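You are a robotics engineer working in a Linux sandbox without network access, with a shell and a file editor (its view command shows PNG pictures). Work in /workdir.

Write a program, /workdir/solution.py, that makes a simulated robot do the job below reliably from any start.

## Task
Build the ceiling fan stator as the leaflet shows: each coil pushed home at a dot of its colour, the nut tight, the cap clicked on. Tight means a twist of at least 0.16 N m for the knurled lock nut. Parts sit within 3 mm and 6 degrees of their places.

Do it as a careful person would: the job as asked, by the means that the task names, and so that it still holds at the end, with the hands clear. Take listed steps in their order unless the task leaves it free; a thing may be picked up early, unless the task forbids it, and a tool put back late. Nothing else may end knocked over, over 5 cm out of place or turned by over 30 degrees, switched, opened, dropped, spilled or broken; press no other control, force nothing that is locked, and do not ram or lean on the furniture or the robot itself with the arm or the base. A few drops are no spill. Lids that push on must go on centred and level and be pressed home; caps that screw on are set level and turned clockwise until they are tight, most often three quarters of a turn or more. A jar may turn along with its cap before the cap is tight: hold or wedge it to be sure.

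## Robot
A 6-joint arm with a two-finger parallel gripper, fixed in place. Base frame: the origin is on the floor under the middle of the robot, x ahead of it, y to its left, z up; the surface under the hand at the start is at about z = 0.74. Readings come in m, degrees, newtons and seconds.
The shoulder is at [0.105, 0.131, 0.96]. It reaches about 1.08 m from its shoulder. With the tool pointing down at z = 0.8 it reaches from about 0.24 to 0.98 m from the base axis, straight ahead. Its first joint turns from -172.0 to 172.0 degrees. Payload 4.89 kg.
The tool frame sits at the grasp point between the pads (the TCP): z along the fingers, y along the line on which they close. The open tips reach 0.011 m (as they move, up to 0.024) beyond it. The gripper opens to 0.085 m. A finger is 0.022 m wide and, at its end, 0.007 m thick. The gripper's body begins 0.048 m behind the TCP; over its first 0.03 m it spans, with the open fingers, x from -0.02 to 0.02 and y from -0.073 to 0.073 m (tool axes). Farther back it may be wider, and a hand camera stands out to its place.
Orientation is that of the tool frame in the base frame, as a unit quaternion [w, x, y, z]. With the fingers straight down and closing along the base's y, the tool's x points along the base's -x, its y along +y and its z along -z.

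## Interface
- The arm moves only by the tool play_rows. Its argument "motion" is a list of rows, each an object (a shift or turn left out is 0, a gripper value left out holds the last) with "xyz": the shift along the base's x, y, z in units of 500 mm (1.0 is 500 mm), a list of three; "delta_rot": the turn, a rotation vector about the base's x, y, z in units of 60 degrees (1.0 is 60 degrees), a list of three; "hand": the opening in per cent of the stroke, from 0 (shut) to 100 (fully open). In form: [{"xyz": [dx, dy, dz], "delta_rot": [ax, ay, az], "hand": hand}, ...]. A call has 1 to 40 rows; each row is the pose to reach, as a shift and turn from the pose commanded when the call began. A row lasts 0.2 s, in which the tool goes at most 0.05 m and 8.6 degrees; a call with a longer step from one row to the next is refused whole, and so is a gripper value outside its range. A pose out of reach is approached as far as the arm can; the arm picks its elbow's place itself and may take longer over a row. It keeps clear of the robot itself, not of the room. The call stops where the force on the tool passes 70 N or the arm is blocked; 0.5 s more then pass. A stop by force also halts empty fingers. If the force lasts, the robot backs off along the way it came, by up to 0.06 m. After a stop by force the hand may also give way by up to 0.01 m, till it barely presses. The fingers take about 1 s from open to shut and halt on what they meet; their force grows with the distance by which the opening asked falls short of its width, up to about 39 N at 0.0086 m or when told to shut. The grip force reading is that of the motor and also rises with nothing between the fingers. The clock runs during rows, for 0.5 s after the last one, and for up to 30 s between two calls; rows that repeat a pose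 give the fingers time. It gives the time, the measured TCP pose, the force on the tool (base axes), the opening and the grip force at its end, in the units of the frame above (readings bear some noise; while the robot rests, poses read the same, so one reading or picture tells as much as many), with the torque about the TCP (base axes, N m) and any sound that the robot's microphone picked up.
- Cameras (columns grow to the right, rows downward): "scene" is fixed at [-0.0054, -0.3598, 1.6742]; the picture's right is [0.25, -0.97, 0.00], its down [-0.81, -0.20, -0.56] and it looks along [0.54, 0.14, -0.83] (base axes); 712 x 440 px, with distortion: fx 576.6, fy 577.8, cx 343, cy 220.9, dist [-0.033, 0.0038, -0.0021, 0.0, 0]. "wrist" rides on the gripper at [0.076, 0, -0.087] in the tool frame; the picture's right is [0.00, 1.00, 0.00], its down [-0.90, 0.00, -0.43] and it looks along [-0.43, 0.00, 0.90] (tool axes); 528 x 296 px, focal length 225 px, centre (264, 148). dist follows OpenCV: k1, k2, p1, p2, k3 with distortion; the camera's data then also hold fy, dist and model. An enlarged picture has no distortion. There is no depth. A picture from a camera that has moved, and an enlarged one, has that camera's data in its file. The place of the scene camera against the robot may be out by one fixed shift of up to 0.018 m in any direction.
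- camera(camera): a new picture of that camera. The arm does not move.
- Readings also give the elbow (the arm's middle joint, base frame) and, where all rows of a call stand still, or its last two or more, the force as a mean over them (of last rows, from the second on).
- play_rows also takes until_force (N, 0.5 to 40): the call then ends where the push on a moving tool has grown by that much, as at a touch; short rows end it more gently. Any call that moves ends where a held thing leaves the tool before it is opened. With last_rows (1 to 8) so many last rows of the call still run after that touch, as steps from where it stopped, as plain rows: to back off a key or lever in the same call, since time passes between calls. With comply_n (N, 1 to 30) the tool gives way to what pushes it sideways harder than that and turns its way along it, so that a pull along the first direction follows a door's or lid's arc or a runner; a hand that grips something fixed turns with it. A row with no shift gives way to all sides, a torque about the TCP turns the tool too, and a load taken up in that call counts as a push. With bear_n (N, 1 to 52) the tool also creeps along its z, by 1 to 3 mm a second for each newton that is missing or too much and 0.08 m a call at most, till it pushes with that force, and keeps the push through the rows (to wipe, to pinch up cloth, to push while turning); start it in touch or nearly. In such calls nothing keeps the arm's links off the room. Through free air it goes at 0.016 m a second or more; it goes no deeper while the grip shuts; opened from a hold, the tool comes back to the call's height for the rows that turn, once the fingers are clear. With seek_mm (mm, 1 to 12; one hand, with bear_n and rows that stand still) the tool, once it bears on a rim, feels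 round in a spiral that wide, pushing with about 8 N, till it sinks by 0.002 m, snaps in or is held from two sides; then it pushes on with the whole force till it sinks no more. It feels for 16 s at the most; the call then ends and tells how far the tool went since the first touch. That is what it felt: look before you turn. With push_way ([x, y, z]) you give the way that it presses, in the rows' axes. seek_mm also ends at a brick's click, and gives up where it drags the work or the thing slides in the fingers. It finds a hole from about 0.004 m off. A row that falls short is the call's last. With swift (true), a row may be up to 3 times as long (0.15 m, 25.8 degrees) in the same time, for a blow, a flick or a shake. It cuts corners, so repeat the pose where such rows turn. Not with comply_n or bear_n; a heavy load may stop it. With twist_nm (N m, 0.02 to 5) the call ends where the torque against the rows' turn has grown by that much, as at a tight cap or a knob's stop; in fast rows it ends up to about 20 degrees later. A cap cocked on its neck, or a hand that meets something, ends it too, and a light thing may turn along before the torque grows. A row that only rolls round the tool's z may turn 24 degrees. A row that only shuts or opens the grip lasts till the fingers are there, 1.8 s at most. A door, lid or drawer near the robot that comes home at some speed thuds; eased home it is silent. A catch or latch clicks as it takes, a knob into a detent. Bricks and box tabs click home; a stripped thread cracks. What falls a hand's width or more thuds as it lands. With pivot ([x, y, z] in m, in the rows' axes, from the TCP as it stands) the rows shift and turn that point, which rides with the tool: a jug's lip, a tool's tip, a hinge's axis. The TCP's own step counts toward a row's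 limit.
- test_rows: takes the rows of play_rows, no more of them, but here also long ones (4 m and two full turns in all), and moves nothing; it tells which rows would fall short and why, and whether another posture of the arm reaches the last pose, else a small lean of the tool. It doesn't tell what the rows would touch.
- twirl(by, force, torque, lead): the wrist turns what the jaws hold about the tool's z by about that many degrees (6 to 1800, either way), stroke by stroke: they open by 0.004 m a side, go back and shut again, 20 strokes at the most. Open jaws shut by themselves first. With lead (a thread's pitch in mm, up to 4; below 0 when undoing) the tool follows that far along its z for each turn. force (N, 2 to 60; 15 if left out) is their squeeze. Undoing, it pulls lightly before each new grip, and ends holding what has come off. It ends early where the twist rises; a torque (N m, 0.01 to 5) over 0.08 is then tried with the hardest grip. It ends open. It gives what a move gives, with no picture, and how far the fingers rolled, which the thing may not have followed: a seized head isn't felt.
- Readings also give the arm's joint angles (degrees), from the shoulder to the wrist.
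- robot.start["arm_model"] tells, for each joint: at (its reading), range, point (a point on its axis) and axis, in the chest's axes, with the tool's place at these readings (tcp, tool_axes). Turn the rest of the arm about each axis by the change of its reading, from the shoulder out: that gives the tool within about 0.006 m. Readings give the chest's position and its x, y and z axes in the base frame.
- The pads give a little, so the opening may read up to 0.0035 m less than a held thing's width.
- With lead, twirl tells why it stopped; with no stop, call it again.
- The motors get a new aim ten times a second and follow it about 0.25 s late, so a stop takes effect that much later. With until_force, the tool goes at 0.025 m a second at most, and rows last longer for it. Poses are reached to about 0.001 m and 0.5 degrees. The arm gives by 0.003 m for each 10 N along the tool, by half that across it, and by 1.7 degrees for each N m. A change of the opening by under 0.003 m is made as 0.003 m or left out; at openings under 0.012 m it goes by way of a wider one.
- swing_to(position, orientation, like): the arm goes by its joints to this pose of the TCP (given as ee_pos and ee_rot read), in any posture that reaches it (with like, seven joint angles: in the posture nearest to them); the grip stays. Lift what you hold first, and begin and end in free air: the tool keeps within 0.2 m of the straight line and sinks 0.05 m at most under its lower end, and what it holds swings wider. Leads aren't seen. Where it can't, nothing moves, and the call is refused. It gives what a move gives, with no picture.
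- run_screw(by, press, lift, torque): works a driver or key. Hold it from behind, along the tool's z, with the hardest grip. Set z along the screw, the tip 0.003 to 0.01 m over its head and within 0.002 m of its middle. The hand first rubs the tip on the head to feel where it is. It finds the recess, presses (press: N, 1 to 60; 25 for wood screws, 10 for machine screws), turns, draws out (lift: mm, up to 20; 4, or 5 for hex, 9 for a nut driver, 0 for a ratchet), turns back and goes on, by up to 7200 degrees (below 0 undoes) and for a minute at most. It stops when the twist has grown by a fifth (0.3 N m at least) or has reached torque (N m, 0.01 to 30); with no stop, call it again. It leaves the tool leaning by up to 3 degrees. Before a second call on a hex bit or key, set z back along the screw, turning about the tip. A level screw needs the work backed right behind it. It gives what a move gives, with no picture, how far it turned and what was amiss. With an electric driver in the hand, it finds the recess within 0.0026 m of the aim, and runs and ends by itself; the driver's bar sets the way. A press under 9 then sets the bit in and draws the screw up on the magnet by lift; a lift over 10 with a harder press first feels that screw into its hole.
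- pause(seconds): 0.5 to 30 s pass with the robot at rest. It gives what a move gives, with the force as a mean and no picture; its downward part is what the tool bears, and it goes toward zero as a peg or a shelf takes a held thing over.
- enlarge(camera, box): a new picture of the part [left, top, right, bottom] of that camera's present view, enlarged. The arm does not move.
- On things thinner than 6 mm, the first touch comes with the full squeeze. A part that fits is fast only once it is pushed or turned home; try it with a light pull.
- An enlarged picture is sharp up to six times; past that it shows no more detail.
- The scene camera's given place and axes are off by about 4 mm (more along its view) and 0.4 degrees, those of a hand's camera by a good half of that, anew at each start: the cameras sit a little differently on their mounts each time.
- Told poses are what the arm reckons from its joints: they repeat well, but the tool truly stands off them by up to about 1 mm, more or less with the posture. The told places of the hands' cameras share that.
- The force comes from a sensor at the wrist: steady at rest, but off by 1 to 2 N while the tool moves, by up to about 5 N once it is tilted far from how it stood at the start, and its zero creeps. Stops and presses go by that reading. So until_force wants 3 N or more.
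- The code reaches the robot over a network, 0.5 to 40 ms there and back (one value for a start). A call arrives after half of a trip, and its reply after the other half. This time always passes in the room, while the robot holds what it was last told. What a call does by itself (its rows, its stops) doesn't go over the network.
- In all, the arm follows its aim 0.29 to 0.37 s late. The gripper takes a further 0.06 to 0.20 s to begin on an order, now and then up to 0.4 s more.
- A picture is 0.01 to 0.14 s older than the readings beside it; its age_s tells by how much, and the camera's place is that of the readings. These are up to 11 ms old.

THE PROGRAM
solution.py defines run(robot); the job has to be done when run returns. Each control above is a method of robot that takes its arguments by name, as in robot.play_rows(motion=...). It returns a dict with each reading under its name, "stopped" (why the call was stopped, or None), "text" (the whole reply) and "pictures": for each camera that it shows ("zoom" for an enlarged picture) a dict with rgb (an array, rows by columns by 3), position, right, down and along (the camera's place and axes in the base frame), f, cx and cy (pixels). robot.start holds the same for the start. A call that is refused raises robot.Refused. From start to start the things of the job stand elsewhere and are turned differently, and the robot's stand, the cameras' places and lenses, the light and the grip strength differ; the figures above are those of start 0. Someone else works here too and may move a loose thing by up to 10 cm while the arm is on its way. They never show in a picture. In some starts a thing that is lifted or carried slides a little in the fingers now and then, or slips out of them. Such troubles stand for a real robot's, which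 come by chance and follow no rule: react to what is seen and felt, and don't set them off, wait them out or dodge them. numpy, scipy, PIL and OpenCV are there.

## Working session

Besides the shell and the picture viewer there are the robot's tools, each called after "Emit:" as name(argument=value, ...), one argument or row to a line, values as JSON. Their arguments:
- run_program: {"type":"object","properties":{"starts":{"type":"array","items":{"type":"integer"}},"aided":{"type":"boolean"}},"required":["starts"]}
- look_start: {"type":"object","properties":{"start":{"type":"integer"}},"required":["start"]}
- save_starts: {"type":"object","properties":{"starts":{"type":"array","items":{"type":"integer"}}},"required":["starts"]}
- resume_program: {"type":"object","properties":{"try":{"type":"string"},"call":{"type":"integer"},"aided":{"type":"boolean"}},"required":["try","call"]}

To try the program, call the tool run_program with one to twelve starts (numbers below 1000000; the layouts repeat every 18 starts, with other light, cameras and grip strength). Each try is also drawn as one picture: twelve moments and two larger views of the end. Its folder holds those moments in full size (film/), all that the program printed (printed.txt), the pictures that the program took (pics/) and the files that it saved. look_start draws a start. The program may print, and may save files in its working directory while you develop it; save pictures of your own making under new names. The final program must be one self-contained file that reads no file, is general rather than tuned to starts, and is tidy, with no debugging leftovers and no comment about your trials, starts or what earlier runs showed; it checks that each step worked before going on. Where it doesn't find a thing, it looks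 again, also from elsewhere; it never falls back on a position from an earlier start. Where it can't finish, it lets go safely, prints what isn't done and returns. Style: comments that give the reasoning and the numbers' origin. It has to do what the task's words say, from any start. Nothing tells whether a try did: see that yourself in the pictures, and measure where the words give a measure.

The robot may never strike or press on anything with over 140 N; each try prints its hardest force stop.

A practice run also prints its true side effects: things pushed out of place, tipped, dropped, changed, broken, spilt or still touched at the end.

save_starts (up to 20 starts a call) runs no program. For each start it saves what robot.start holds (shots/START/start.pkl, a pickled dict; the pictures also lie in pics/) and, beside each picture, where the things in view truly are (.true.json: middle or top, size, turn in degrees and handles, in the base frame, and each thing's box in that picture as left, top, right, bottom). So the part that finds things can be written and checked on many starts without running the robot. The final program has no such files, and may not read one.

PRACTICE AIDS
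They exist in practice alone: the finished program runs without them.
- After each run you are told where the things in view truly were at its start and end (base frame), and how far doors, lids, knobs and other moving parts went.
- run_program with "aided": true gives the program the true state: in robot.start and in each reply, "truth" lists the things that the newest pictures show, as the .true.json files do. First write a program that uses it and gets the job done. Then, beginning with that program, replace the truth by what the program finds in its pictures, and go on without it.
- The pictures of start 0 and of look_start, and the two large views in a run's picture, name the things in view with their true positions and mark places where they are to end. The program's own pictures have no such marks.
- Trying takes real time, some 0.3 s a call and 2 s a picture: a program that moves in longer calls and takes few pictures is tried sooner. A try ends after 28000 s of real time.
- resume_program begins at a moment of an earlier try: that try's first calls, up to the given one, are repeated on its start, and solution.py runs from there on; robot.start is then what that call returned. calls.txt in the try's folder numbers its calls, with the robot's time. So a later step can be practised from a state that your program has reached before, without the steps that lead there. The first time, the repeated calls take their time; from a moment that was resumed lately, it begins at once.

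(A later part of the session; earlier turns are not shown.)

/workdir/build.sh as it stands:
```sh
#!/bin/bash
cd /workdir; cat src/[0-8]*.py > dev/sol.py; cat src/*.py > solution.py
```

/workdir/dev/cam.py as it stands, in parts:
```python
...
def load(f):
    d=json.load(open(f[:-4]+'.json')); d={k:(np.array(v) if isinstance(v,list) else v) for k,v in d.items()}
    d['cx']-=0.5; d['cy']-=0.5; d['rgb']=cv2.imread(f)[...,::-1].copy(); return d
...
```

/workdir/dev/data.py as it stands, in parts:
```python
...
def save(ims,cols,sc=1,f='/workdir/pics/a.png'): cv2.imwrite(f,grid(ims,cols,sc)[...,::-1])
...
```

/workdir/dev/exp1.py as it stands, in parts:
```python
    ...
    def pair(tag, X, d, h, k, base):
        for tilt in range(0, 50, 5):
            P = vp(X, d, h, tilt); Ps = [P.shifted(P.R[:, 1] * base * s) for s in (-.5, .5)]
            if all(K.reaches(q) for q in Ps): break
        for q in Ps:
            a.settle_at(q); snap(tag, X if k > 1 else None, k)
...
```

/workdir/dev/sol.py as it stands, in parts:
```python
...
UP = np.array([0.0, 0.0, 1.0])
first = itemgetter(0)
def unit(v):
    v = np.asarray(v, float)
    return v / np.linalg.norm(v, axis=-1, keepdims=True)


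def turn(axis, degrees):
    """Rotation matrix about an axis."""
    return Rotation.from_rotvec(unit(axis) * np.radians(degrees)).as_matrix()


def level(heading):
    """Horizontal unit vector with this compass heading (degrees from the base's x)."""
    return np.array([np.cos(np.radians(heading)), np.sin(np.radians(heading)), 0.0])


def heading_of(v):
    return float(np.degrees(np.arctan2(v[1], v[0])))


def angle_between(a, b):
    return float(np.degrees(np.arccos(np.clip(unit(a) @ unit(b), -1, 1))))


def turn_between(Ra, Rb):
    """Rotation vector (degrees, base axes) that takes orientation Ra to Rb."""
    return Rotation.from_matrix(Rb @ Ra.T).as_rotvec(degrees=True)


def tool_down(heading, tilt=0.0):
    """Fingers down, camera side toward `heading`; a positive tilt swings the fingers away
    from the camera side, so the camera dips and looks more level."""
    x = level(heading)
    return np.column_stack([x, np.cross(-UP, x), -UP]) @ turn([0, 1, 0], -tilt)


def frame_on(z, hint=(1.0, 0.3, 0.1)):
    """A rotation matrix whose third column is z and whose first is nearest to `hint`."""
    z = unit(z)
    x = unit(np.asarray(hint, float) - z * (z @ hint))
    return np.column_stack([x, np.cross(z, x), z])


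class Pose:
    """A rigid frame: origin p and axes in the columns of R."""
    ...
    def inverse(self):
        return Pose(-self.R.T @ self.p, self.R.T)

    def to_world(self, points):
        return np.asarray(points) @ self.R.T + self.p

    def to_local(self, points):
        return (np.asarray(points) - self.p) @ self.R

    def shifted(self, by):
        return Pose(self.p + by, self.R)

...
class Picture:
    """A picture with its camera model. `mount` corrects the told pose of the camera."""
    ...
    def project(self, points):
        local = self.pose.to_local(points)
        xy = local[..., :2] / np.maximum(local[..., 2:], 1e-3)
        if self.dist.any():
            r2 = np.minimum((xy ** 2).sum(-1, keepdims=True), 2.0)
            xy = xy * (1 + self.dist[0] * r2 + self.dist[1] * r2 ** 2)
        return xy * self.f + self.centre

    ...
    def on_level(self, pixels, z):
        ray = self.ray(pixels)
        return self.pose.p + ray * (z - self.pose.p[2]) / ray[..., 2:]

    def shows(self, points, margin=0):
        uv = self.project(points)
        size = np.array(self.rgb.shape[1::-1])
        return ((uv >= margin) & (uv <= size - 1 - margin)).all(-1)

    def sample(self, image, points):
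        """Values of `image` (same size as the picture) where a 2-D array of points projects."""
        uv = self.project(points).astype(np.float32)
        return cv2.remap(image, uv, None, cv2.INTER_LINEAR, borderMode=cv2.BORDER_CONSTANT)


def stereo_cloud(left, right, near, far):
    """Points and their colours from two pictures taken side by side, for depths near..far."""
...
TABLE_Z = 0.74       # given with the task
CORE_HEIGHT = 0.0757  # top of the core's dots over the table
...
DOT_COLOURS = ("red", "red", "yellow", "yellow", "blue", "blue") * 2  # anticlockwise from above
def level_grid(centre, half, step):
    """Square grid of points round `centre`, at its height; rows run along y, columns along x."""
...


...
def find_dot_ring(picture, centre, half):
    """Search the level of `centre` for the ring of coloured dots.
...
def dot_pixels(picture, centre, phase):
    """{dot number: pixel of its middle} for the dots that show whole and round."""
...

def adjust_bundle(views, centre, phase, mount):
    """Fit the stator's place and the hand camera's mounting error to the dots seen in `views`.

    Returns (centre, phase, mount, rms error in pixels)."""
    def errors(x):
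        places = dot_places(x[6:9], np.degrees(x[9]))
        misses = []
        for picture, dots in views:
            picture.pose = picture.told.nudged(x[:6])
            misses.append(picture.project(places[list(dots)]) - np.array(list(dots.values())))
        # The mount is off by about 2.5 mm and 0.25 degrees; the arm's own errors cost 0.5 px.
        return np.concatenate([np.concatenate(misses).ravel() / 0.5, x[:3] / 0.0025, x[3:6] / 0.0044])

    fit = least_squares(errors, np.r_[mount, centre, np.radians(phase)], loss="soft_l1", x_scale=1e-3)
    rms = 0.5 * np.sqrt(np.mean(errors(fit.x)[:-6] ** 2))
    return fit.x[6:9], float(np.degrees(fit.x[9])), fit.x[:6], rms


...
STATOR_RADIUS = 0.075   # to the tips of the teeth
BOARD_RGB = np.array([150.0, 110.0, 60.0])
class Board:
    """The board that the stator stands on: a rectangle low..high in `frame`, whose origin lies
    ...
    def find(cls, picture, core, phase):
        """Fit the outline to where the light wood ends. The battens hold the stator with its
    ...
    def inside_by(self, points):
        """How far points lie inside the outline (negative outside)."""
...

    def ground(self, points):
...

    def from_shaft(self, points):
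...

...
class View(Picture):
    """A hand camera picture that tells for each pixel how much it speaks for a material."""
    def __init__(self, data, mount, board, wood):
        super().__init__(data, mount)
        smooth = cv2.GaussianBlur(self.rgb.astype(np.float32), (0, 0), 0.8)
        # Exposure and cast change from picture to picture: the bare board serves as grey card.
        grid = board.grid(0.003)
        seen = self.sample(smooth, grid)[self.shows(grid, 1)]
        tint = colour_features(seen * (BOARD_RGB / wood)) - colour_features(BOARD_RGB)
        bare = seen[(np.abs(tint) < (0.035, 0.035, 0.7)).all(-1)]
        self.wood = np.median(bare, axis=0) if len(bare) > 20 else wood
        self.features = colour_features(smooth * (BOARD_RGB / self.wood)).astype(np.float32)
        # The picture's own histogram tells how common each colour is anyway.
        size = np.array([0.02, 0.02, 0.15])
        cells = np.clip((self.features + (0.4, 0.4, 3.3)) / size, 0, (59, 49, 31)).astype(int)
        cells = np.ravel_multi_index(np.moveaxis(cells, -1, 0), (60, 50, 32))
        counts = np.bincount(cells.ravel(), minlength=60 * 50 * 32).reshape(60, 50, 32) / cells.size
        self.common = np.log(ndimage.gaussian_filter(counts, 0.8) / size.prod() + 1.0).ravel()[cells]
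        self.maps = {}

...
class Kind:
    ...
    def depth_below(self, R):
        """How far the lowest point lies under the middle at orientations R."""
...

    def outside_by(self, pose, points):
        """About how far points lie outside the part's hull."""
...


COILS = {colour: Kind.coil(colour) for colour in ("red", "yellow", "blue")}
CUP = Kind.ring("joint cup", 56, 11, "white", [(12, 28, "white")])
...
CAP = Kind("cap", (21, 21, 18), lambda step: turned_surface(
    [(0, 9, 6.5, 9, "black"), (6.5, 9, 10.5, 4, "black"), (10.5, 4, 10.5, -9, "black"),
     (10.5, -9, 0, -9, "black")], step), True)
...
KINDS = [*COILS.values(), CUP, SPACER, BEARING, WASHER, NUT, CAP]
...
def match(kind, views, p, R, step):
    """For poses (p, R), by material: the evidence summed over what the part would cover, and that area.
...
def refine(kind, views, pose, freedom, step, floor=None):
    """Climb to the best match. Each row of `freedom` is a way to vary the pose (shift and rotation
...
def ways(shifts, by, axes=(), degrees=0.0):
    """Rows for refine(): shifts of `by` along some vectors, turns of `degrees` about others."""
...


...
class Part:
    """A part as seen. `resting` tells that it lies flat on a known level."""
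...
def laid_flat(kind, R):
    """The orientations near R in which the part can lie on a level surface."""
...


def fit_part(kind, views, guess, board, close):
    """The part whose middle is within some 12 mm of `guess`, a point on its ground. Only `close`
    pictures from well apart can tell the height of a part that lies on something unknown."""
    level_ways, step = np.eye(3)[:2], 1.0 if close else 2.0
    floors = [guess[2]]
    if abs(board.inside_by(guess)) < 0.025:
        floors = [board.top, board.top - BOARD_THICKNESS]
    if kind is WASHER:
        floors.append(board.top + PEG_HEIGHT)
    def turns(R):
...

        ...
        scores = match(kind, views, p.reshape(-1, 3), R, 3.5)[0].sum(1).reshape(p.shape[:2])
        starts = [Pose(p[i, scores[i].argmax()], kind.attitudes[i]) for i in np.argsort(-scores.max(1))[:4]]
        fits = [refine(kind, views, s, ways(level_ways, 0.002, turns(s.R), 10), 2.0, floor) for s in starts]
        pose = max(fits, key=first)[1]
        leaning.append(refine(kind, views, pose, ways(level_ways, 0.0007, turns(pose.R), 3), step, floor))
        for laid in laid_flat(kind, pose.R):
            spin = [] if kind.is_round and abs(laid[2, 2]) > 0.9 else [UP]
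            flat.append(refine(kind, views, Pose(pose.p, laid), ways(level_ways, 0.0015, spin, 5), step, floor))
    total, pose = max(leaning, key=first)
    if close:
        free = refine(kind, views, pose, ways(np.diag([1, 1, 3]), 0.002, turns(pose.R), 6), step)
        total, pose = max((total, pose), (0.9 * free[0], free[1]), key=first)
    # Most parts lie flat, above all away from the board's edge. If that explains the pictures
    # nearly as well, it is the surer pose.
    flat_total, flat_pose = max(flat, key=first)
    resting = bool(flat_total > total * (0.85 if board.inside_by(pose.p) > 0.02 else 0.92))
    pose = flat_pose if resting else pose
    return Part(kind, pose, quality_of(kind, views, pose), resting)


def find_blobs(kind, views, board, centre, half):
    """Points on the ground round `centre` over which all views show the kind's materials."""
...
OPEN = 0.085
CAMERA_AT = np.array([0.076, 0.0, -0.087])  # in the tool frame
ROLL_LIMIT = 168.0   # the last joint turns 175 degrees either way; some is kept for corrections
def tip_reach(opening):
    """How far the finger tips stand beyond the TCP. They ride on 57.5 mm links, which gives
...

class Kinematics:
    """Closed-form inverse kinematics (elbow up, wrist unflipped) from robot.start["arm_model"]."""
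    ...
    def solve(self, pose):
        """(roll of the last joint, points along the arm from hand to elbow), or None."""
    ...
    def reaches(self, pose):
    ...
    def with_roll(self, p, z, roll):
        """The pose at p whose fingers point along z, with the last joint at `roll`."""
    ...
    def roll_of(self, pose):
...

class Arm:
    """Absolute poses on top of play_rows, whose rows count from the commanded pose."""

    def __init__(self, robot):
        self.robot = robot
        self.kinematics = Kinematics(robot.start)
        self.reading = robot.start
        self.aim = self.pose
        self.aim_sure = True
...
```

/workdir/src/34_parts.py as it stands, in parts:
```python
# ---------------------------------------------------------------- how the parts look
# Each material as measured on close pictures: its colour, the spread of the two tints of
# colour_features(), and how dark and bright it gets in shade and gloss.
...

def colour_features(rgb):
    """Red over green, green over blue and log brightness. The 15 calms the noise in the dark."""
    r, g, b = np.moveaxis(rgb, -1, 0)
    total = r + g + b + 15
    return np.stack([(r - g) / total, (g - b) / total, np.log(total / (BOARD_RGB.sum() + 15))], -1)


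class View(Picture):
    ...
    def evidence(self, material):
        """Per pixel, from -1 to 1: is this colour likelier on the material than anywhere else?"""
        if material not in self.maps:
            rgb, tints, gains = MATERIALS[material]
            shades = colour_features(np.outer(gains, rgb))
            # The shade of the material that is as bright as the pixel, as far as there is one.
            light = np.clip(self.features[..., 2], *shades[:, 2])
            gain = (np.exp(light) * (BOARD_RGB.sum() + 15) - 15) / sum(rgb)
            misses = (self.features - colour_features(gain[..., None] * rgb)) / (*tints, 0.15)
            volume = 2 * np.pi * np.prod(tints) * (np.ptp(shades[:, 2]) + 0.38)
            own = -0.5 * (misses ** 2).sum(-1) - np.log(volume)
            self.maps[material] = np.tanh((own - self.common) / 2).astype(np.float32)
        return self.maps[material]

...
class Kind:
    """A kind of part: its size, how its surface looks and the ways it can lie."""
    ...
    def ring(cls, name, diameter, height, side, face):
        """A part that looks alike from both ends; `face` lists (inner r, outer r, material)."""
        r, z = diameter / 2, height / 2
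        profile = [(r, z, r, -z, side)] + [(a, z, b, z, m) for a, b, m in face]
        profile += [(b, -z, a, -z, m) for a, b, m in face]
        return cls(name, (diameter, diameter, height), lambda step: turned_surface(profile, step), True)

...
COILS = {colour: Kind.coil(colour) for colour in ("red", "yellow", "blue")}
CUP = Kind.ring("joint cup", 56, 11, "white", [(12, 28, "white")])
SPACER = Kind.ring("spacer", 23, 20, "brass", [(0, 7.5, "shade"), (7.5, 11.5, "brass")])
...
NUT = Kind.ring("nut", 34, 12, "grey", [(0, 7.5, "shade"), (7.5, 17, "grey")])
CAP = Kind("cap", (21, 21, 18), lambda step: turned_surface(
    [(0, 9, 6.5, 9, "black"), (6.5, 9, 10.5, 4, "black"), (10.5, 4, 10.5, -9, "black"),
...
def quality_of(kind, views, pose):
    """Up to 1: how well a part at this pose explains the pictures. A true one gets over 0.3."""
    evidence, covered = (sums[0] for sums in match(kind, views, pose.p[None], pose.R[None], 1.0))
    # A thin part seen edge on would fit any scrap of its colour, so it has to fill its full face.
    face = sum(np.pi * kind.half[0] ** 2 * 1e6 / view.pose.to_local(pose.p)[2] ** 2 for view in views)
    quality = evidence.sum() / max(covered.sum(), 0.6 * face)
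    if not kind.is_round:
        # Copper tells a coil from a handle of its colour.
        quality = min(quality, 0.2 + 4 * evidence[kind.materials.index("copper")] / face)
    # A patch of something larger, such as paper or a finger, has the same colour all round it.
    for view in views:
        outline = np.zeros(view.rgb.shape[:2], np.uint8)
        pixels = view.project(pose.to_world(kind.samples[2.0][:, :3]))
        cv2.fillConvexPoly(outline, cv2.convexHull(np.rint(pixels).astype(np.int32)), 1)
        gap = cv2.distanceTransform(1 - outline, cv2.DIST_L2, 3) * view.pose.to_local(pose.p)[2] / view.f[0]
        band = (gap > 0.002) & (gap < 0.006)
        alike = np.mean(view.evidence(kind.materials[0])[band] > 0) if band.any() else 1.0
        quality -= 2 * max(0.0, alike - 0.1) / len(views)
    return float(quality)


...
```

View /workdir/pics/a.png

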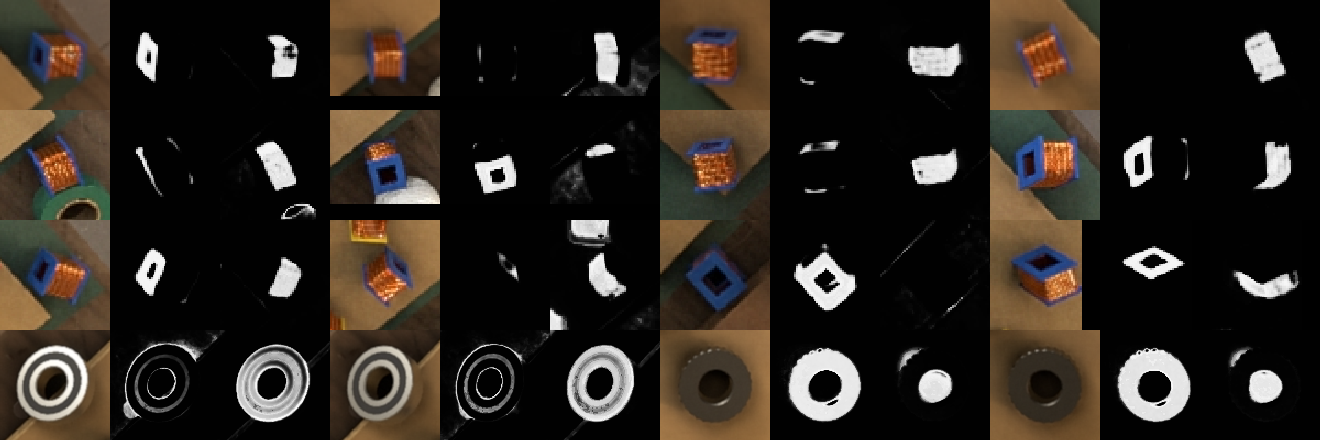

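```bash
cd /workdir && python3 - <<'EOF'
s=open('/workdir/src/34_parts.py').read()
a=s.index("# Each material"); b=s.index("def colour_features")
s=s[:a]+'''# Each material as measured on close pictures: its colours, the spread of the two tints of
# colour_features(), and how dark and bright it gets in shade and gloss. The second blue is a
# flange's thin edge blurred into the copper.
MATERIALS = {
    "red": ([(168, 42, 27)], (0.06, 0.035), (0.25, 1.2)),
    "yellow": ([(184, 138, 19)], (0.035, 0.045), (0.22, 1.3)),
    "blue": ([(40, 67, 105), (85, 72, 80)], (0.05, 0.035), (0.25, 1.35)),
    "copper": ([(159, 76, 23)], (0.07, 0.035), (0.3, 1.5)),
    "white": ([(185, 165, 124)], (0.02, 0.02), (0.7, 1.25)),
    "brass": ([(116, 79, 24)], (0.03, 0.03), (0.45, 1.6)),
    "shade": ([(32, 21, 8)], (0.06, 0.06), (0.3, 1.6)),
    "steel": ([(115, 102, 75)], (0.025, 0.025), (0.8, 2.0)),
    "seal": ([(55, 47, 35)], (0.02, 0.025), (0.7, 1.9)),
    "grey": ([(55, 47, 35)], (0.02, 0.025), (0.55, 1.3)),
    "fibre": ([(143, 54, 29)], (0.04, 0.025), (0.6, 1.2)),
    "black": ([(30, 27, 22)], (0.025, 0.03), (0.35, 1.5)),
}


'''+s[b:]
a=s.index("            rgb, tints, gains = MATERIALS"); b=s.index("        return self.maps[material]")
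s=s[:a]+'''            colours, tints, gains = MATERIALS[material]
            own = -np.inf
            for rgb in colours:
                limits = colour_features(np.outer(gains, rgb))[:, 2]
                # The shade of the material that is as bright as the pixel, as far as there is one.
                gain = (np.exp(self.features[..., 2].clip(*limits)) * (BOARD_RGB.sum() + 15) - 15) / sum(rgb)
                misses = (self.features - colour_features(gain[..., None] * rgb)) / (*tints, 0.15)
                volume = 2 * np.pi * np.prod(tints) * (np.ptp(limits) + 0.38)   # of that Gaussian tube
                own = np.maximum(own, -0.5 * (misses ** 2).sum(-1) - np.log(volume))
            self.maps[material] = np.tanh((own - self.common) / 2).astype(np.float32)
'''+s[b:]
s=s.replace('''    if not kind.is_round:
        # Copper tells a coil from a handle of its colour.
        quality = min(quality, 0.2 + 4 * evidence[kind.materials.index("copper")] / face)
''','')
s=s.replace('''        """A part that looks alike from both ends; `face` lists (inner r, outer r, material)."""
        r, z = diameter / 2, height / 2
        profile = [(r, z, r, -z, side)] + [(a, z, b, z, m) for a, b, m in face]
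        profile += [(b, -z, a, -z, m) for a, b, m in face]
''','''        """A part that looks alike from both ends; `face` lists (outer r, inner r, material).
        A side that mirrors its surroundings has no material."""
        r, z = diameter / 2, height / 2
        profile = [stroke for a, b, m in face for stroke in ((b, z, a, z, m), (a, -z, b, -z, m))]
        profile += [(r, z, r, -z, side)] if side else []
''')
a=s.index("CUP = Kind"); b=s.index("CAP = Kind")
s=s[:a]+'''CUP = Kind.ring("joint cup", 56, 11, "white", [(28, 12, "white")])
SPACER = Kind.ring("spacer", 23, 20, "brass", [(11.5, 7.5, "brass"), (7.5, 0, "shade")])
BEARING = Kind.ring("bearing", 35, 11, None, [(17.5, 14.5, "steel"), (14.5, 10.7, "seal"), (10.7, 7.7, "steel")])
WASHER = Kind.ring("washer", 28, 2, "fibre", [(14, 8.4, "fibre")])
NUT = Kind.ring("nut", 34, 12, "grey", [(17, 7.5, "grey"), (7.5, 0, "shade")])
'''+s[b:]
open('/workdir/src/34_parts.py','w').write(s)
EOF
./build.sh; python3 dev/t_near.py | awk '/False/ || !/ 0\/  0/ || /no blob/ || /nut/ || /bear/'; python3 dev/t_survey.py 1 11 16 54 2>&1 | sed 's/np.float64//g'
```

```text
1 blue coil        3 [10.  2.] [ 1.6 -0.7  4.1] tilt  80/ 90 yaw 6.1 q 0.56 False 0.6s
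1 shaft bearing    2 [0. 0.] [-1.2  0.2  0.5] tilt   0/  0  q 0.84 True 0.2s
2 yellow coil      1 [-6.  0.] [1.6 1.7 0. ] tilt  90/ 90 yaw 0.4 q 0.64 True 0.5s
2 yellow coil      1 [-6.  2.] [1.7 1.6 0. ] tilt  90/ 90 yaw 1.2 q 0.64 True 0.4s
2 shaft bearing    3 [2. 0.] [ 1.4 -0.5  0.5] tilt   0/  0  q 0.83 True 0.2s
5 red coil         2 [-10.   0.] [-0.5 -1.1  0. ] tilt  90/ 90 yaw -80.0 q 0.46 True 0.6s
5 blue coil        3 [12.  2.] [ 0.3 -1.2  0. ] tilt  90/ 90 yaw -12.3 q 0.40 True 0.4s
5 shaft bearing    3 [0. 0.] [-0.4 -0.6  0.5] tilt   0/  0  q 0.79 True 0.2s
15 red coil         2 [-8.  2.] [-0.5 -0.4  0. ] tilt  90/ 90 yaw -63.0 q 0.48 True 0.6s
15 shaft bearing    4 [0. 0.] [ 0.1 -0.4  0.5] tilt   0/  0  q 0.79 True 0.2s
16 shaft spacer     1 [2. 2.] [0.  0.5 0.5] tilt  90/ 90  q 0.77 True 0.3s
16 shaft bearing    1 [ 2. -4.] [ 0.5 -0.2  0.2] tilt  39/ 38  q 0.16 False 0.2s
16 knurled lock nut 2 [0. 0.] [-0.9 -0.6  0. ] tilt   0/  0  q 0.56 True 0.3s
11 yellow coil      2 [12.  4.] [0.1 0.2 0. ] tilt  90/ 90 yaw 43.0 q 0.54 True 0.5s
11 blue coil        2 [-10.  -6.] [0.1 0.7 0. ] tilt  90/ 90 yaw 1.2 q 0.41 True 0.8s
11 yellow coil      2 [12.  4.] [0.  0.1 0. ] tilt  90/ 90 yaw 42.4 q 0.55 True 0.4s
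11 shaft bearing    4 [0. 0.] [-0.5 -0.1  0.5] tilt   0/  0  q 0.79 True 0.1s
54 blue coil        3 [ 0. -2.] [-0.6 -0.7  0. ] tilt  90/ 90 yaw 0.1 q 0.48 True 0.4s
54 blue coil        3 [-10.   2.] [ 1.5 -1.2  4.1] tilt  76/ 90 yaw -62.9 q 0.59 False 0.7s
54 blue coil        1 [0. 2.] [-0.2 -0.7 -0.4] tilt  28/ 30 yaw 0.7 q 0.49 False 0.7s
54 shaft bearing    2 [0. 0.] [-0.4 -0.4  0.5] tilt   0/  0  q 0.78 True 0.1s
start 1 96 fits 19s
  red coil     [0.46 0.54 0.51 0.45] other 4 [(0.16, 0.39, -0.04, 0.0)]
  yellow coil  [0.58 0.56 0.6  0.59] other 7 []
  blue coil    [0.47 0.47 0.43 0.37] other 8 [(0.6, 0.33, -0.07, 0.02)]
  joint cup    [0.69] other 6 []
  spacer       [0.64] other 14 []
  bearing      [0.64] other 10 [(0.23, -0.16, 0.11, 0.01)]
  washer       [0.71] other 3 [(0.25, 0.22, -0.06, 0.01), (0.2, 0.24, 0.16, 0.01)]
  nut          [] other 12 [(0.38, -0.16, 0.11, 0.01), (0.26, -0.16, 0.11, 0.01)]
  cap          [] other 11 [(0.42, -0.28, 0.11, -0.0)]
start 11 85 fits 17s
  red coil     [0.38 0.56 0.47 0.49] other 5 []
  yellow coil  [0.57 0.56 0.62 0.57] other 7 [(0.13, 0.06, 0.04, 0.08)]
  blue coil    [0.37 0.39 0.48 0.39] other 7 []
  joint cup    [0.81] other 4 []
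  spacer       [0.69] other 15 []
  bearing      [0.7] other 7 []
  washer       [0.74] other 2 [(0.26, 0.21, -0.01, 0.01), (0.25, 0.2, 0.11, 0.01)]
  nut          [] other 11 [(0.24, -0.21, 0.12, 0.01), (0.2, -0.12, -0.03, 0.01)]
  cap          [] other 8 [(0.56, -0.26, 0.07, 0.01)]
start 16 90 fits 19s
  red coil     [ 0.47 -9.   -9.    0.36] other 4 [(0.49, 0.19, -0.11, 0.0), (0.49, 0.22, 0.16, 0.0)]
  yellow coil  [-9.    0.59  0.54  0.6 ] other 8 [(0.61, 0.31, -0.04, 0.0)]
  blue coil    [0.35 0.34 0.36 0.4 ] other 9 [(0.38, 0.31, 0.04, 0.0), (0.38, 0.31, 0.04, 0.0)]
  joint cup    [0.86] other 8 [(0.18, 0.15, -0.19, 0.02)]
  spacer       [0.81] other 12 []
  bearing      [-9] other 12 []
  washer       [0.75] other 2 [(0.3, 0.22, 0.16, 0.0), (0.22, 0.13, -0.08, 0.01)]
  nut          [0.21] other 9 []
  cap          [] other 9 [(0.41, -0.27, 0.11, 0.01)]
start 54 96 fits 19s
  red coil     [ 0.56  0.55  0.38 -9.  ] other 4 [(0.19, 0.39, -0.04, 0.0)]
  yellow coil  [-9.    0.52  0.6   0.59] other 7 [(0.62, 0.29, 0.01, 0.0)]
  blue coil    [ 0.4   0.67 -9.    0.41] other 9 [(0.65, 0.34, 0.06, 0.01), (0.44, 0.29, -0.11, 0.0)]
  joint cup    [0.72] other 7 [(0.16, 0.39, 0.05, -0.01)]
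  spacer       [0.56] other 8 []
  bearing      [0.65] other 16 [(0.18, -0.07, -0.2, 0.0)]
  washer       [0.71] other 2 [(0.26, 0.21, 0.11, 0.01), (0.24, 0.15, -0.09, 0.01)]
  nut          [] other 12 [(0.28, -0.19, 0.11, 0.01)]
  cap          [] other 12 [(0.52, -0.29, 0.1, -0.0)]
```

View /workdir/pics/a.png

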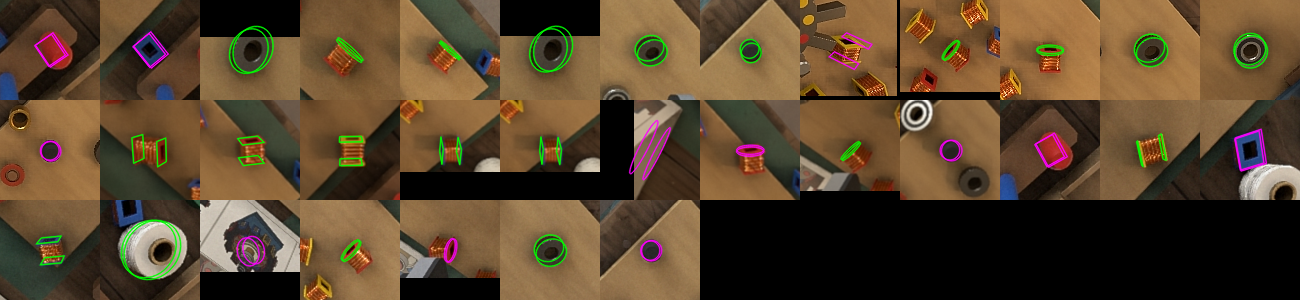

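```bash
cd /workdir && python3 - <<'EOF'
s=open('/workdir/src/34_parts.py').read()
s=s.replace('''    total, pose = max(leaning, key=first)
    if close:
        free = refine(kind, views, pose, ways(np.diag([1, 1, 3]), 0.002, turns(pose.R), 6), step)
        total, pose = max((total, pose), (0.9 * free[0], free[1]), key=first)
''','''
    def likeliest(fits):
        return max(((total - abs(total) * unlikely(kind, pose, board), pose) for total, pose in fits), key=first)

    total, pose = likeliest(leaning)
    if close:
        free = refine(kind, views, pose, ways(np.diag([1, 1, 3]), 0.002, turns(pose.R), 6), step)
        total, pose = max((total, pose), (0.85 * free[0], free[1]), key=first)
''')
s=s.replace("flat_total, flat_pose = max(flat, key=first)","flat_total, flat_pose = likeliest(flat)")
s=s.replace('''def fit_part(''','''def unlikely(kind, pose, board):
    """0 to 0.5: how far a pose would have the part float beside the board or sink into it."""
    points = pose.to_world(kind.samples[3.5][:, :3])
    if points[:, 2].min() > board.top - 0.003:
        fault = -board.inside_by(pose.p)
    else:
        fault = np.minimum(board.inside_by(points), board.top - points[:, 2]).max()
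    return float(np.clip((fault - 0.002) / 0.01, 0, 0.5))


def fit_part(''')
open('/workdir/src/34_parts.py','w').write(s)
EOF
./build.sh; python3 dev/t_near.py | awk '/False/'; python3 dev/t_survey.py 2 5 15 16 54 2>&1 | sed 's/np.float64//g' | grep -E 'start|coil|bear|nut|cap'
cat > /tmp/v.py <<'EOF'
import sys; sys.path.insert(0,'/workdir/dev')
from sol import *; from data import *
d=get(16); c=d['c'].copy(); c[2]=.8157; board=Board(c,45,[-.31,-.125],[.31,.165])
V=[View(p,d['mount'],board,np.array([140,100,60.])) for tag,p,*_ in d['log'] if isinstance(tag,tuple) and 'bearing' in tag[1]]
X=np.array([t for t in d['truth'] if 'bearing' in t['name']][0]['centre'])
part=fit_part(BEARING,V,np.r_[X[:2],.74],board,True); print(part.pose.p-X,part.quality,match(BEARING,V,part.pose.p[None],part.pose.R[None],1.0))
ims=[]
for v in V+[View(p,d['mount'],board,np.array([140,100,60.])) for tag,p,*_ in d['log'] if tag=='survey']:
    if v.shows(X): ims+=[v.rgb,(v.evidence('steel')*127+128).astype(np.uint8)]; print(v.wood)
save(ims,4,.6)
EOF
python3 /tmp/v.py
```

```text
1 blue coil        3 [10.  2.] [ 1.6 -0.7  4.1] tilt  80/ 90 yaw 6.1 q 0.56 False 0.6s
16 shaft bearing    1 [ 2. -4.] [ 0.5 -0.2  0.2] tilt  39/ 38  q 0.16 False 0.2s
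54 blue coil        3 [-10.   2.] [ 1.5 -1.2  4.1] tilt  76/ 90 yaw -62.9 q 0.59 False 0.7s
54 blue coil        1 [0. 2.] [-0.2 -0.7 -0.4] tilt  28/ 30 yaw 0.7 q 0.49 False 0.7s
start 2 79 fits 16s
  red coil     [ 0.51  0.51 -9.    0.57] other 3 []
  yellow coil  [0.63 0.61 0.61 0.64] other 6 []
  blue coil    [0.35 0.45 0.33 0.43] other 5 []
  bearing      [0.57] other 9 []
  nut          [] other 11 [(0.2, -0.18, 0.11, 0.01)]
  cap          [] other 8 [(0.47, -0.25, 0.11, 0.01)]
start 5 84 fits 19s
  red coil     [0.49 0.46 0.56 0.5 ] other 3 []
  yellow coil  [0.5  0.56 0.59 0.61] other 7 []
  blue coil    [0.41 0.47 0.61 0.4 ] other 7 []
  bearing      [0.44] other 7 []
  nut          [] other 13 [(0.16, -0.19, 0.11, 0.01)]
  cap          [] other 10 [(0.46, -0.3, 0.11, 0.01), (0.13, -0.27, -0.19, 0.0), (0.13, -0.27, -0.19, 0.0)]
start 15 98 fits 20s
  red coil     [0.43 0.34 0.52 0.44] other 3 []
  yellow coil  [0.36 0.55 0.58 0.46] other 6 []
  blue coil    [0.26 0.17 0.19 0.35] other 8 []
  bearing      [0.64] other 11 []
  nut          [] other 15 [(0.23, -0.09, -0.2, 0.01), (0.16, -0.19, 0.1, 0.01)]
  cap          [] other 12 [(0.36, -0.27, 0.11, 0.01), (0.13, -0.07, 0.02, 0.08)]
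start 16 90 fits 19s
  red coil     [0.47 0.49 0.45 0.36] other 2 []
  yellow coil  [0.56 0.59 0.54 0.6 ] other 7 []
  blue coil    [0.35 0.36 0.36 0.4 ] other 7 []
  bearing      [-9] other 12 []
  nut          [0.21] other 9 []
  cap          [] other 9 [(0.41, -0.27, 0.11, 0.01)]
start 54 97 fits 20s
  red coil     [ 0.56  0.55  0.38 -9.  ] other 4 [(0.19, 0.39, -0.04, 0.0)]
  yellow coil  [0.61 0.52 0.6  0.59] other 6 []
  blue coil    [0.4  0.67 0.4  0.41] other 7 []
  bearing      [0.65] other 17 [(0.18, -0.07, -0.2, 0.0)]
  nut          [] other 12 [(0.28, -0.19, 0.11, 0.01)]
  cap          [] other 12 [(0.45, -0.3, 0.1, 0.01)]
[-0.00010267 -0.00878343  0.01530772] -0.5181521009142619 (array([[0., 0.]], dtype=float32), array([[0., 0.]], dtype=float32))
[141.24736  104.04962   62.853733]
[140.48265 103.28148  62.25715]
[145.81723 107.72781  64.94923]
[137.61447  101.26551   60.720833]
```

View /workdir/pics/a.png

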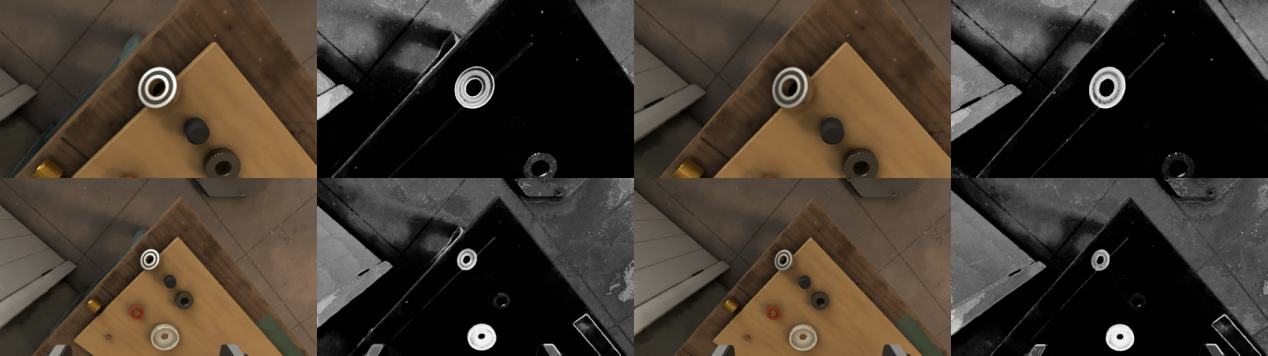

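```bash
cd /workdir && python3 - <<'EOF'
s=open('/workdir/src/34_parts.py').read()
s=s.replace('"seal": ([(55, 47, 35)], (0.02, 0.025), (0.7, 1.9))','"seal": ([(55, 47, 35)], (0.02, 0.025), (0.7, 3.0))')
s=s.replace('(0.025, 0.025), (0.8, 2.0))','(0.025, 0.025), (0.8, 2.3))')
s=s.replace('[(17, 7.5, "grey"), (7.5, 0, "shade")]','[(17, 7.5, "grey")]')
s=s.replace('''        self.wood = np.median(bare, axis=0) if len(bare) > 20 else wood
''','''        self.wood = np.median(bare, axis=0) if len(bare) > 20 else wood
''')
open('/workdir/src/34_parts.py','w').write(s)

s=open('/workdir/src/30_stator.py').read()
s=s.replace('''def adjust_bundle(views, centre, phase, mount):
    """Fit the stator's place and the hand camera's mounting error to the dots seen in `views`.
''','''def adjust_bundle(views, centre, phase, height_error):
    """Fit the stator's place and the hand camera's mounting error to the dots seen in `views`,
    trusting the height of `centre` to `height_error`.
''')
s=s.replace('''        return np.concatenate([np.concatenate(misses).ravel() / 0.5, x[:3] / 0.0025, x[3:6] / 0.0044])

    fit = least_squares(errors, np.r_[mount, centre, np.radians(phase)], loss="soft_l1", x_scale=1e-3)
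    rms = 0.5 * np.sqrt(np.mean(errors(fit.x)[:-6] ** 2))
''','''        return np.r_[np.concatenate(misses).ravel() / 0.5, x[:3] / 0.0025, x[3:6] / 0.0044,
                     (x[8] - centre[2]) / height_error]

    fit = least_squares(errors, np.r_[np.zeros(6), centre, np.radians(phase)], loss="soft_l1", x_scale=1e-3)
    rms = 0.5 * np.sqrt(np.mean(errors(fit.x)[:-7] ** 2))
''')
open('/workdir/src/30_stator.py','w').write(s)

s=open('/workdir/src/40_arm.py').read()
s=s[:s.index("class Arm:")]+'''class Trouble(Exception):
    """A step did not go as planned; the caller frees the hand and tries again."""


class Arm:
    """Absolute poses on top of play_rows, whose rows count from the commanded pose."""

    def __init__(self, robot):
        self.robot = robot
        self.kinematics = Kinematics(robot.start)
        self.reading = robot.start
        self.aim, self.aim_sure = self.pose, True
        self.grip = OPEN
        self.load_width = None

    @property
    def pose(self):
        w, x, y, z = self.reading["ee_rot"]
        return Pose(self.reading["ee_pos"], Rotation.from_quat([x, y, z, w]).as_matrix())

    @property
    def opening(self):
        return self.reading["opening"]

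    def heard(self, *sounds):
        lines = [line for line in self.reading["text"].splitlines() if line.startswith("heard")]
        return any(sound in line for line in lines for sound in sounds)

    def take(self, reply):
        """Note the reply of a call after which the commanded pose is only roughly known."""
        self.reading, self.aim_sure = reply, False
        self.aim = self.pose
        return reply

    def play(self, poses, grip=None, **options):
        """Run one row per pose. Returns False if the robot stopped short."""
        self.grip = self.grip if grip is None else float(np.clip(grip, 0, OPEN))
        while poses:
            # A rotation vector flips at half a turn, so a call ends before that.
            turns = [turn_between(self.aim.R, pose.R) for pose in poses[:40]]
            count = next((i for i, t in enumerate(turns) if np.linalg.norm(t) > 165), len(turns))
            rows = [{"xyz": ((pose.p - self.aim.p) / 0.5).tolist(), "delta_rot": (t / 60).tolist(),
                     "hand": 100 * self.grip / OPEN} for pose, t in zip(poses[:count], turns)]
            self.reading = self.robot.play_rows(motion=rows, **options)
            self.aim, poses = poses[count - 1], poses[count:]
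            if self.reading["stopped"] or "bear_n" in options:
                self.take(self.reading)
            if self.load_width and self.opening < self.load_width - 0.005:
                self.load_width = None
                raise Trouble("the part slipped out of the fingers")
            if self.reading["stopped"]:
                return False
        return True

    def line(self, start, end, step=0.048, via=(), turning=(0, 1)):
        """Poses from start to end by way of the points `via`; the tool turns over the share
        `turning` of the way. The last joint is interpolated by its angle, so that it never takes
        the short way round through its stop."""
        za, zb = start.R[:, 2], end.R[:, 2]
        ra, rb = self.kinematics.roll_of(start), self.kinematics.roll_of(end)
        corners = np.array([start.p, *via, end.p])
        marks = np.r_[0, np.cumsum(np.linalg.norm(np.diff(corners, axis=0), axis=1) + 1e-9)]
        count = max(1, int(np.ceil(marks[-1] / step - 1e-3)))
        while True:
            shares = np.arange(1, count + 1) / count
            points = np.column_stack([np.interp(shares * marks[-1], marks, c) for c in corners.T])
            poses = [self.kinematics.with_roll(p, unit(za + (zb - za) * s), ra + (rb - ra) * s)
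                     for p, s in zip(points, np.interp(shares, turning, (0, 1)))]
            worst = max(np.linalg.norm(turn_between(a.R, b.R)) for a, b in zip([start] + poses, poses))
            if worst <= 8.2:   # a row may turn 8.6 degrees
                return poses
            count = max(count + 1, int(count * worst / 8.2))

    def follow(self, poses, grip=None):
        """Run poses through free air and come to rest. There the measured pose equals the
        commanded one, which removes what a stop by force has left unknown."""
        goal = poses[-1]
        if not self.play(poses + [goal] * 2, grip):
            raise Trouble("the arm was stopped: " + self.reading["stopped"])
        if not self.aim_sure:
            self.aim, self.aim_sure = self.pose, True
            if np.linalg.norm(self.pose.p - goal.p) > 0.0004:
                self.go(goal)

    def go(self, goal, grip=None, step=0.048):
        self.follow(self.line(self.aim, goal, step), grip)

    def feel(self, goal, force, step=0.003):
        """Go toward `goal` till the push has grown by `force`. Returns whether it did."""
        return not self.play(self.line(self.aim, goal, step), until_force=force)

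    def bear(self, force, seconds, **options):
        """Push along the fingers with this force."""
        self.play([self.aim] * round(seconds / 0.2), bear_n=force, **options)

    def set_grip(self, opening):
        self.load_width = None
        self.play([self.aim], opening)
        return self.opening


'''
open('/workdir/src/40_arm.py','w').write(s)
EOF
cat > src/50_eyes.py <<'EOF'
# ---------------------------------------------------------------- looking
SIGHT = unit([-0.225, 0.0, 0.974])   # in the tool frame: a line of sight well over the finger tips


def stance(target, distance, heading, tilt=0.0):
    """The tool pose from which the hand camera sees `target` along SIGHT."""
    R = tool_down(heading, tilt)
    return Pose(target - R @ (SIGHT * distance + CAMERA_AT), R)


class Eyes:
    """The hand camera."""

    def __init__(self, robot, arm):
        self.robot, self.arm = robot, arm
        self.mount = np.zeros(6)
        self.wood = BOARD_RGB
        self.whole = Picture(robot.start["pictures"]["wrist"])
        self.on_tool = arm.pose.inverse() * self.whole.told

    def snap(self, target=None, zoom=1.0):
        """Picture data, enlarged round `target` if there is one."""
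        if target is None:
            return self.robot.camera(camera="wrist")["pictures"]["wrist"]
        self.whole.pose = self.arm.pose * self.on_tool
        size = np.array(self.whole.rgb.shape[1::-1])
        half = size / 2 / zoom
        middle = np.clip(self.whole.project(target), half, size - half)
        box = np.r_[middle - half, middle + half].tolist()
        return self.robot.enlarge(camera="wrist", box=box)["pictures"]["zoom"]

    def view(self, target, zoom, board):
        view = View(self.snap(target, zoom), self.mount, board, self.wood)
        self.wood = view.wood
        return view


def spot_stator(robot, arm, eyes):
    """A first guess (centre, phase) from the scene camera, else from the hand camera up high."""
    middle = np.array([0.55, 0.0, TABLE_Z + CORE_HEIGHT])   # of what the arm can reach
    pictures = list(robot.start["pictures"].values())
    for side in (0.0, -0.35, 0.35, None):
        score, centre, phase = max((find_dot_ring(Picture(data), middle, 0.6) for data in pictures), key=first)
        if score > 0.68:   # the ring scores 0.8 or more, clutter 0.55 at most
            return centre, phase
        if side is not None:
            target = middle + (0, side, 0)
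            arm.go(stance(target, 0.42, heading_of(-target)))
            pictures = [eyes.snap(), robot.camera(camera="scene")["pictures"]["scene"]]
    raise Trouble("the stator is not to be seen")


def measure_stator(arm, eyes, centre, phase):
    """The stator's (centre, phase) to a few tenths of a millimetre, which a coil needs to find its
    tooth. Four unlike views of the dots also tell how the hand camera sits on its mount."""
    home, views = heading_of(-centre), []
    for distance, swing, tilt, zoom in ((0.32, 60, 0, 2.4), (0.19, 0, 0, 1.5), (0.26, 0, 28, 2), (0.24, -60, 0, 1.9)):
        arm.go(stance(centre, distance, home + swing, tilt))
        picture = Picture(eyes.snap(centre, zoom))
        score, seen_at, seen_phase = find_dot_ring(picture, centre, 0.04)
        # The colours repeat after half a turn; the numbering must not jump between views.
        seen_phase += 180 * round((phase - seen_phase) / 180)
        dots = dot_pixels(picture, seen_at, seen_phase) if score > 0.5 else {}
        if len(dots) >= 5:
            centre, phase = seen_at, seen_phase
            views.append((picture, dots))
    if len(views) < 3:
        raise Trouble("the stator's dots do not show")
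    centre, phase, _, rms = adjust_bundle(views, centre, phase, 0.01)
    if rms > 1.0:
        raise Trouble("the views of the stator disagree")
    # Pictures give the height only to a millimetre, so the shut fingers touch a tooth, too.
    heading = phase + 30 * round((home - phase) / 30)
    on_tooth = Pose(centre + level(heading) * 0.066 + UP * tip_reach(0), tool_down(heading))
    arm.go(on_tooth.shifted(UP * 0.09), grip=0)
    arm.go(on_tooth.shifted(UP * 0.005))
    touched = arm.feel(on_tooth.shifted(-UP * 0.005), 4, step=0.001)
    centre[2] = arm.pose.p[2] - tip_reach(0)
    arm.go(on_tooth.shifted(UP * 0.09))
    if not touched:
        raise Trouble("no tooth where the pictures show one")
    centre, phase, eyes.mount, _ = adjust_bundle(views, centre, phase, 0.0002)
    return centre, phase


def measure_board(arm, eyes, core, phase):
    """The board's outline, from a picture whose rows run along it."""
    across = min((phase + 90, phase - 90), key=lambda heading: level(heading) @ core)
    arm.go(stance(core, 0.46, across), grip=OPEN)
    picture = Picture(eyes.snap(), eyes.mount)
    board = Board.find(picture, core, phase)
    grid = board.grid(0.005)
    eyes.wood = np.median(picture.sample(picture.rgb, grid)[picture.shows(grid)], axis=0)
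    return board


EOF
cat > src/60_plan.py <<'EOF'
# ---------------------------------------------------------------- keeping clear of things
SHAFT_HEIGHT = 0.069   # over the core
ROOMY = 0.005          # a gap that the errors of arm and pictures do not use up


def thin_out(points, cell):
    """One point per cube of this size, and the number of points that each stands for."""
    cubes = np.floor(points / cell).astype(np.int64) @ (1, 1 << 16, 1 << 32)
    _, index, counts = np.unique(cubes, return_index=True, return_counts=True)
    return points[index], counts


def fixed_points(board):
    """Points on the board's upper edge and on the stator with its coils and shaft."""
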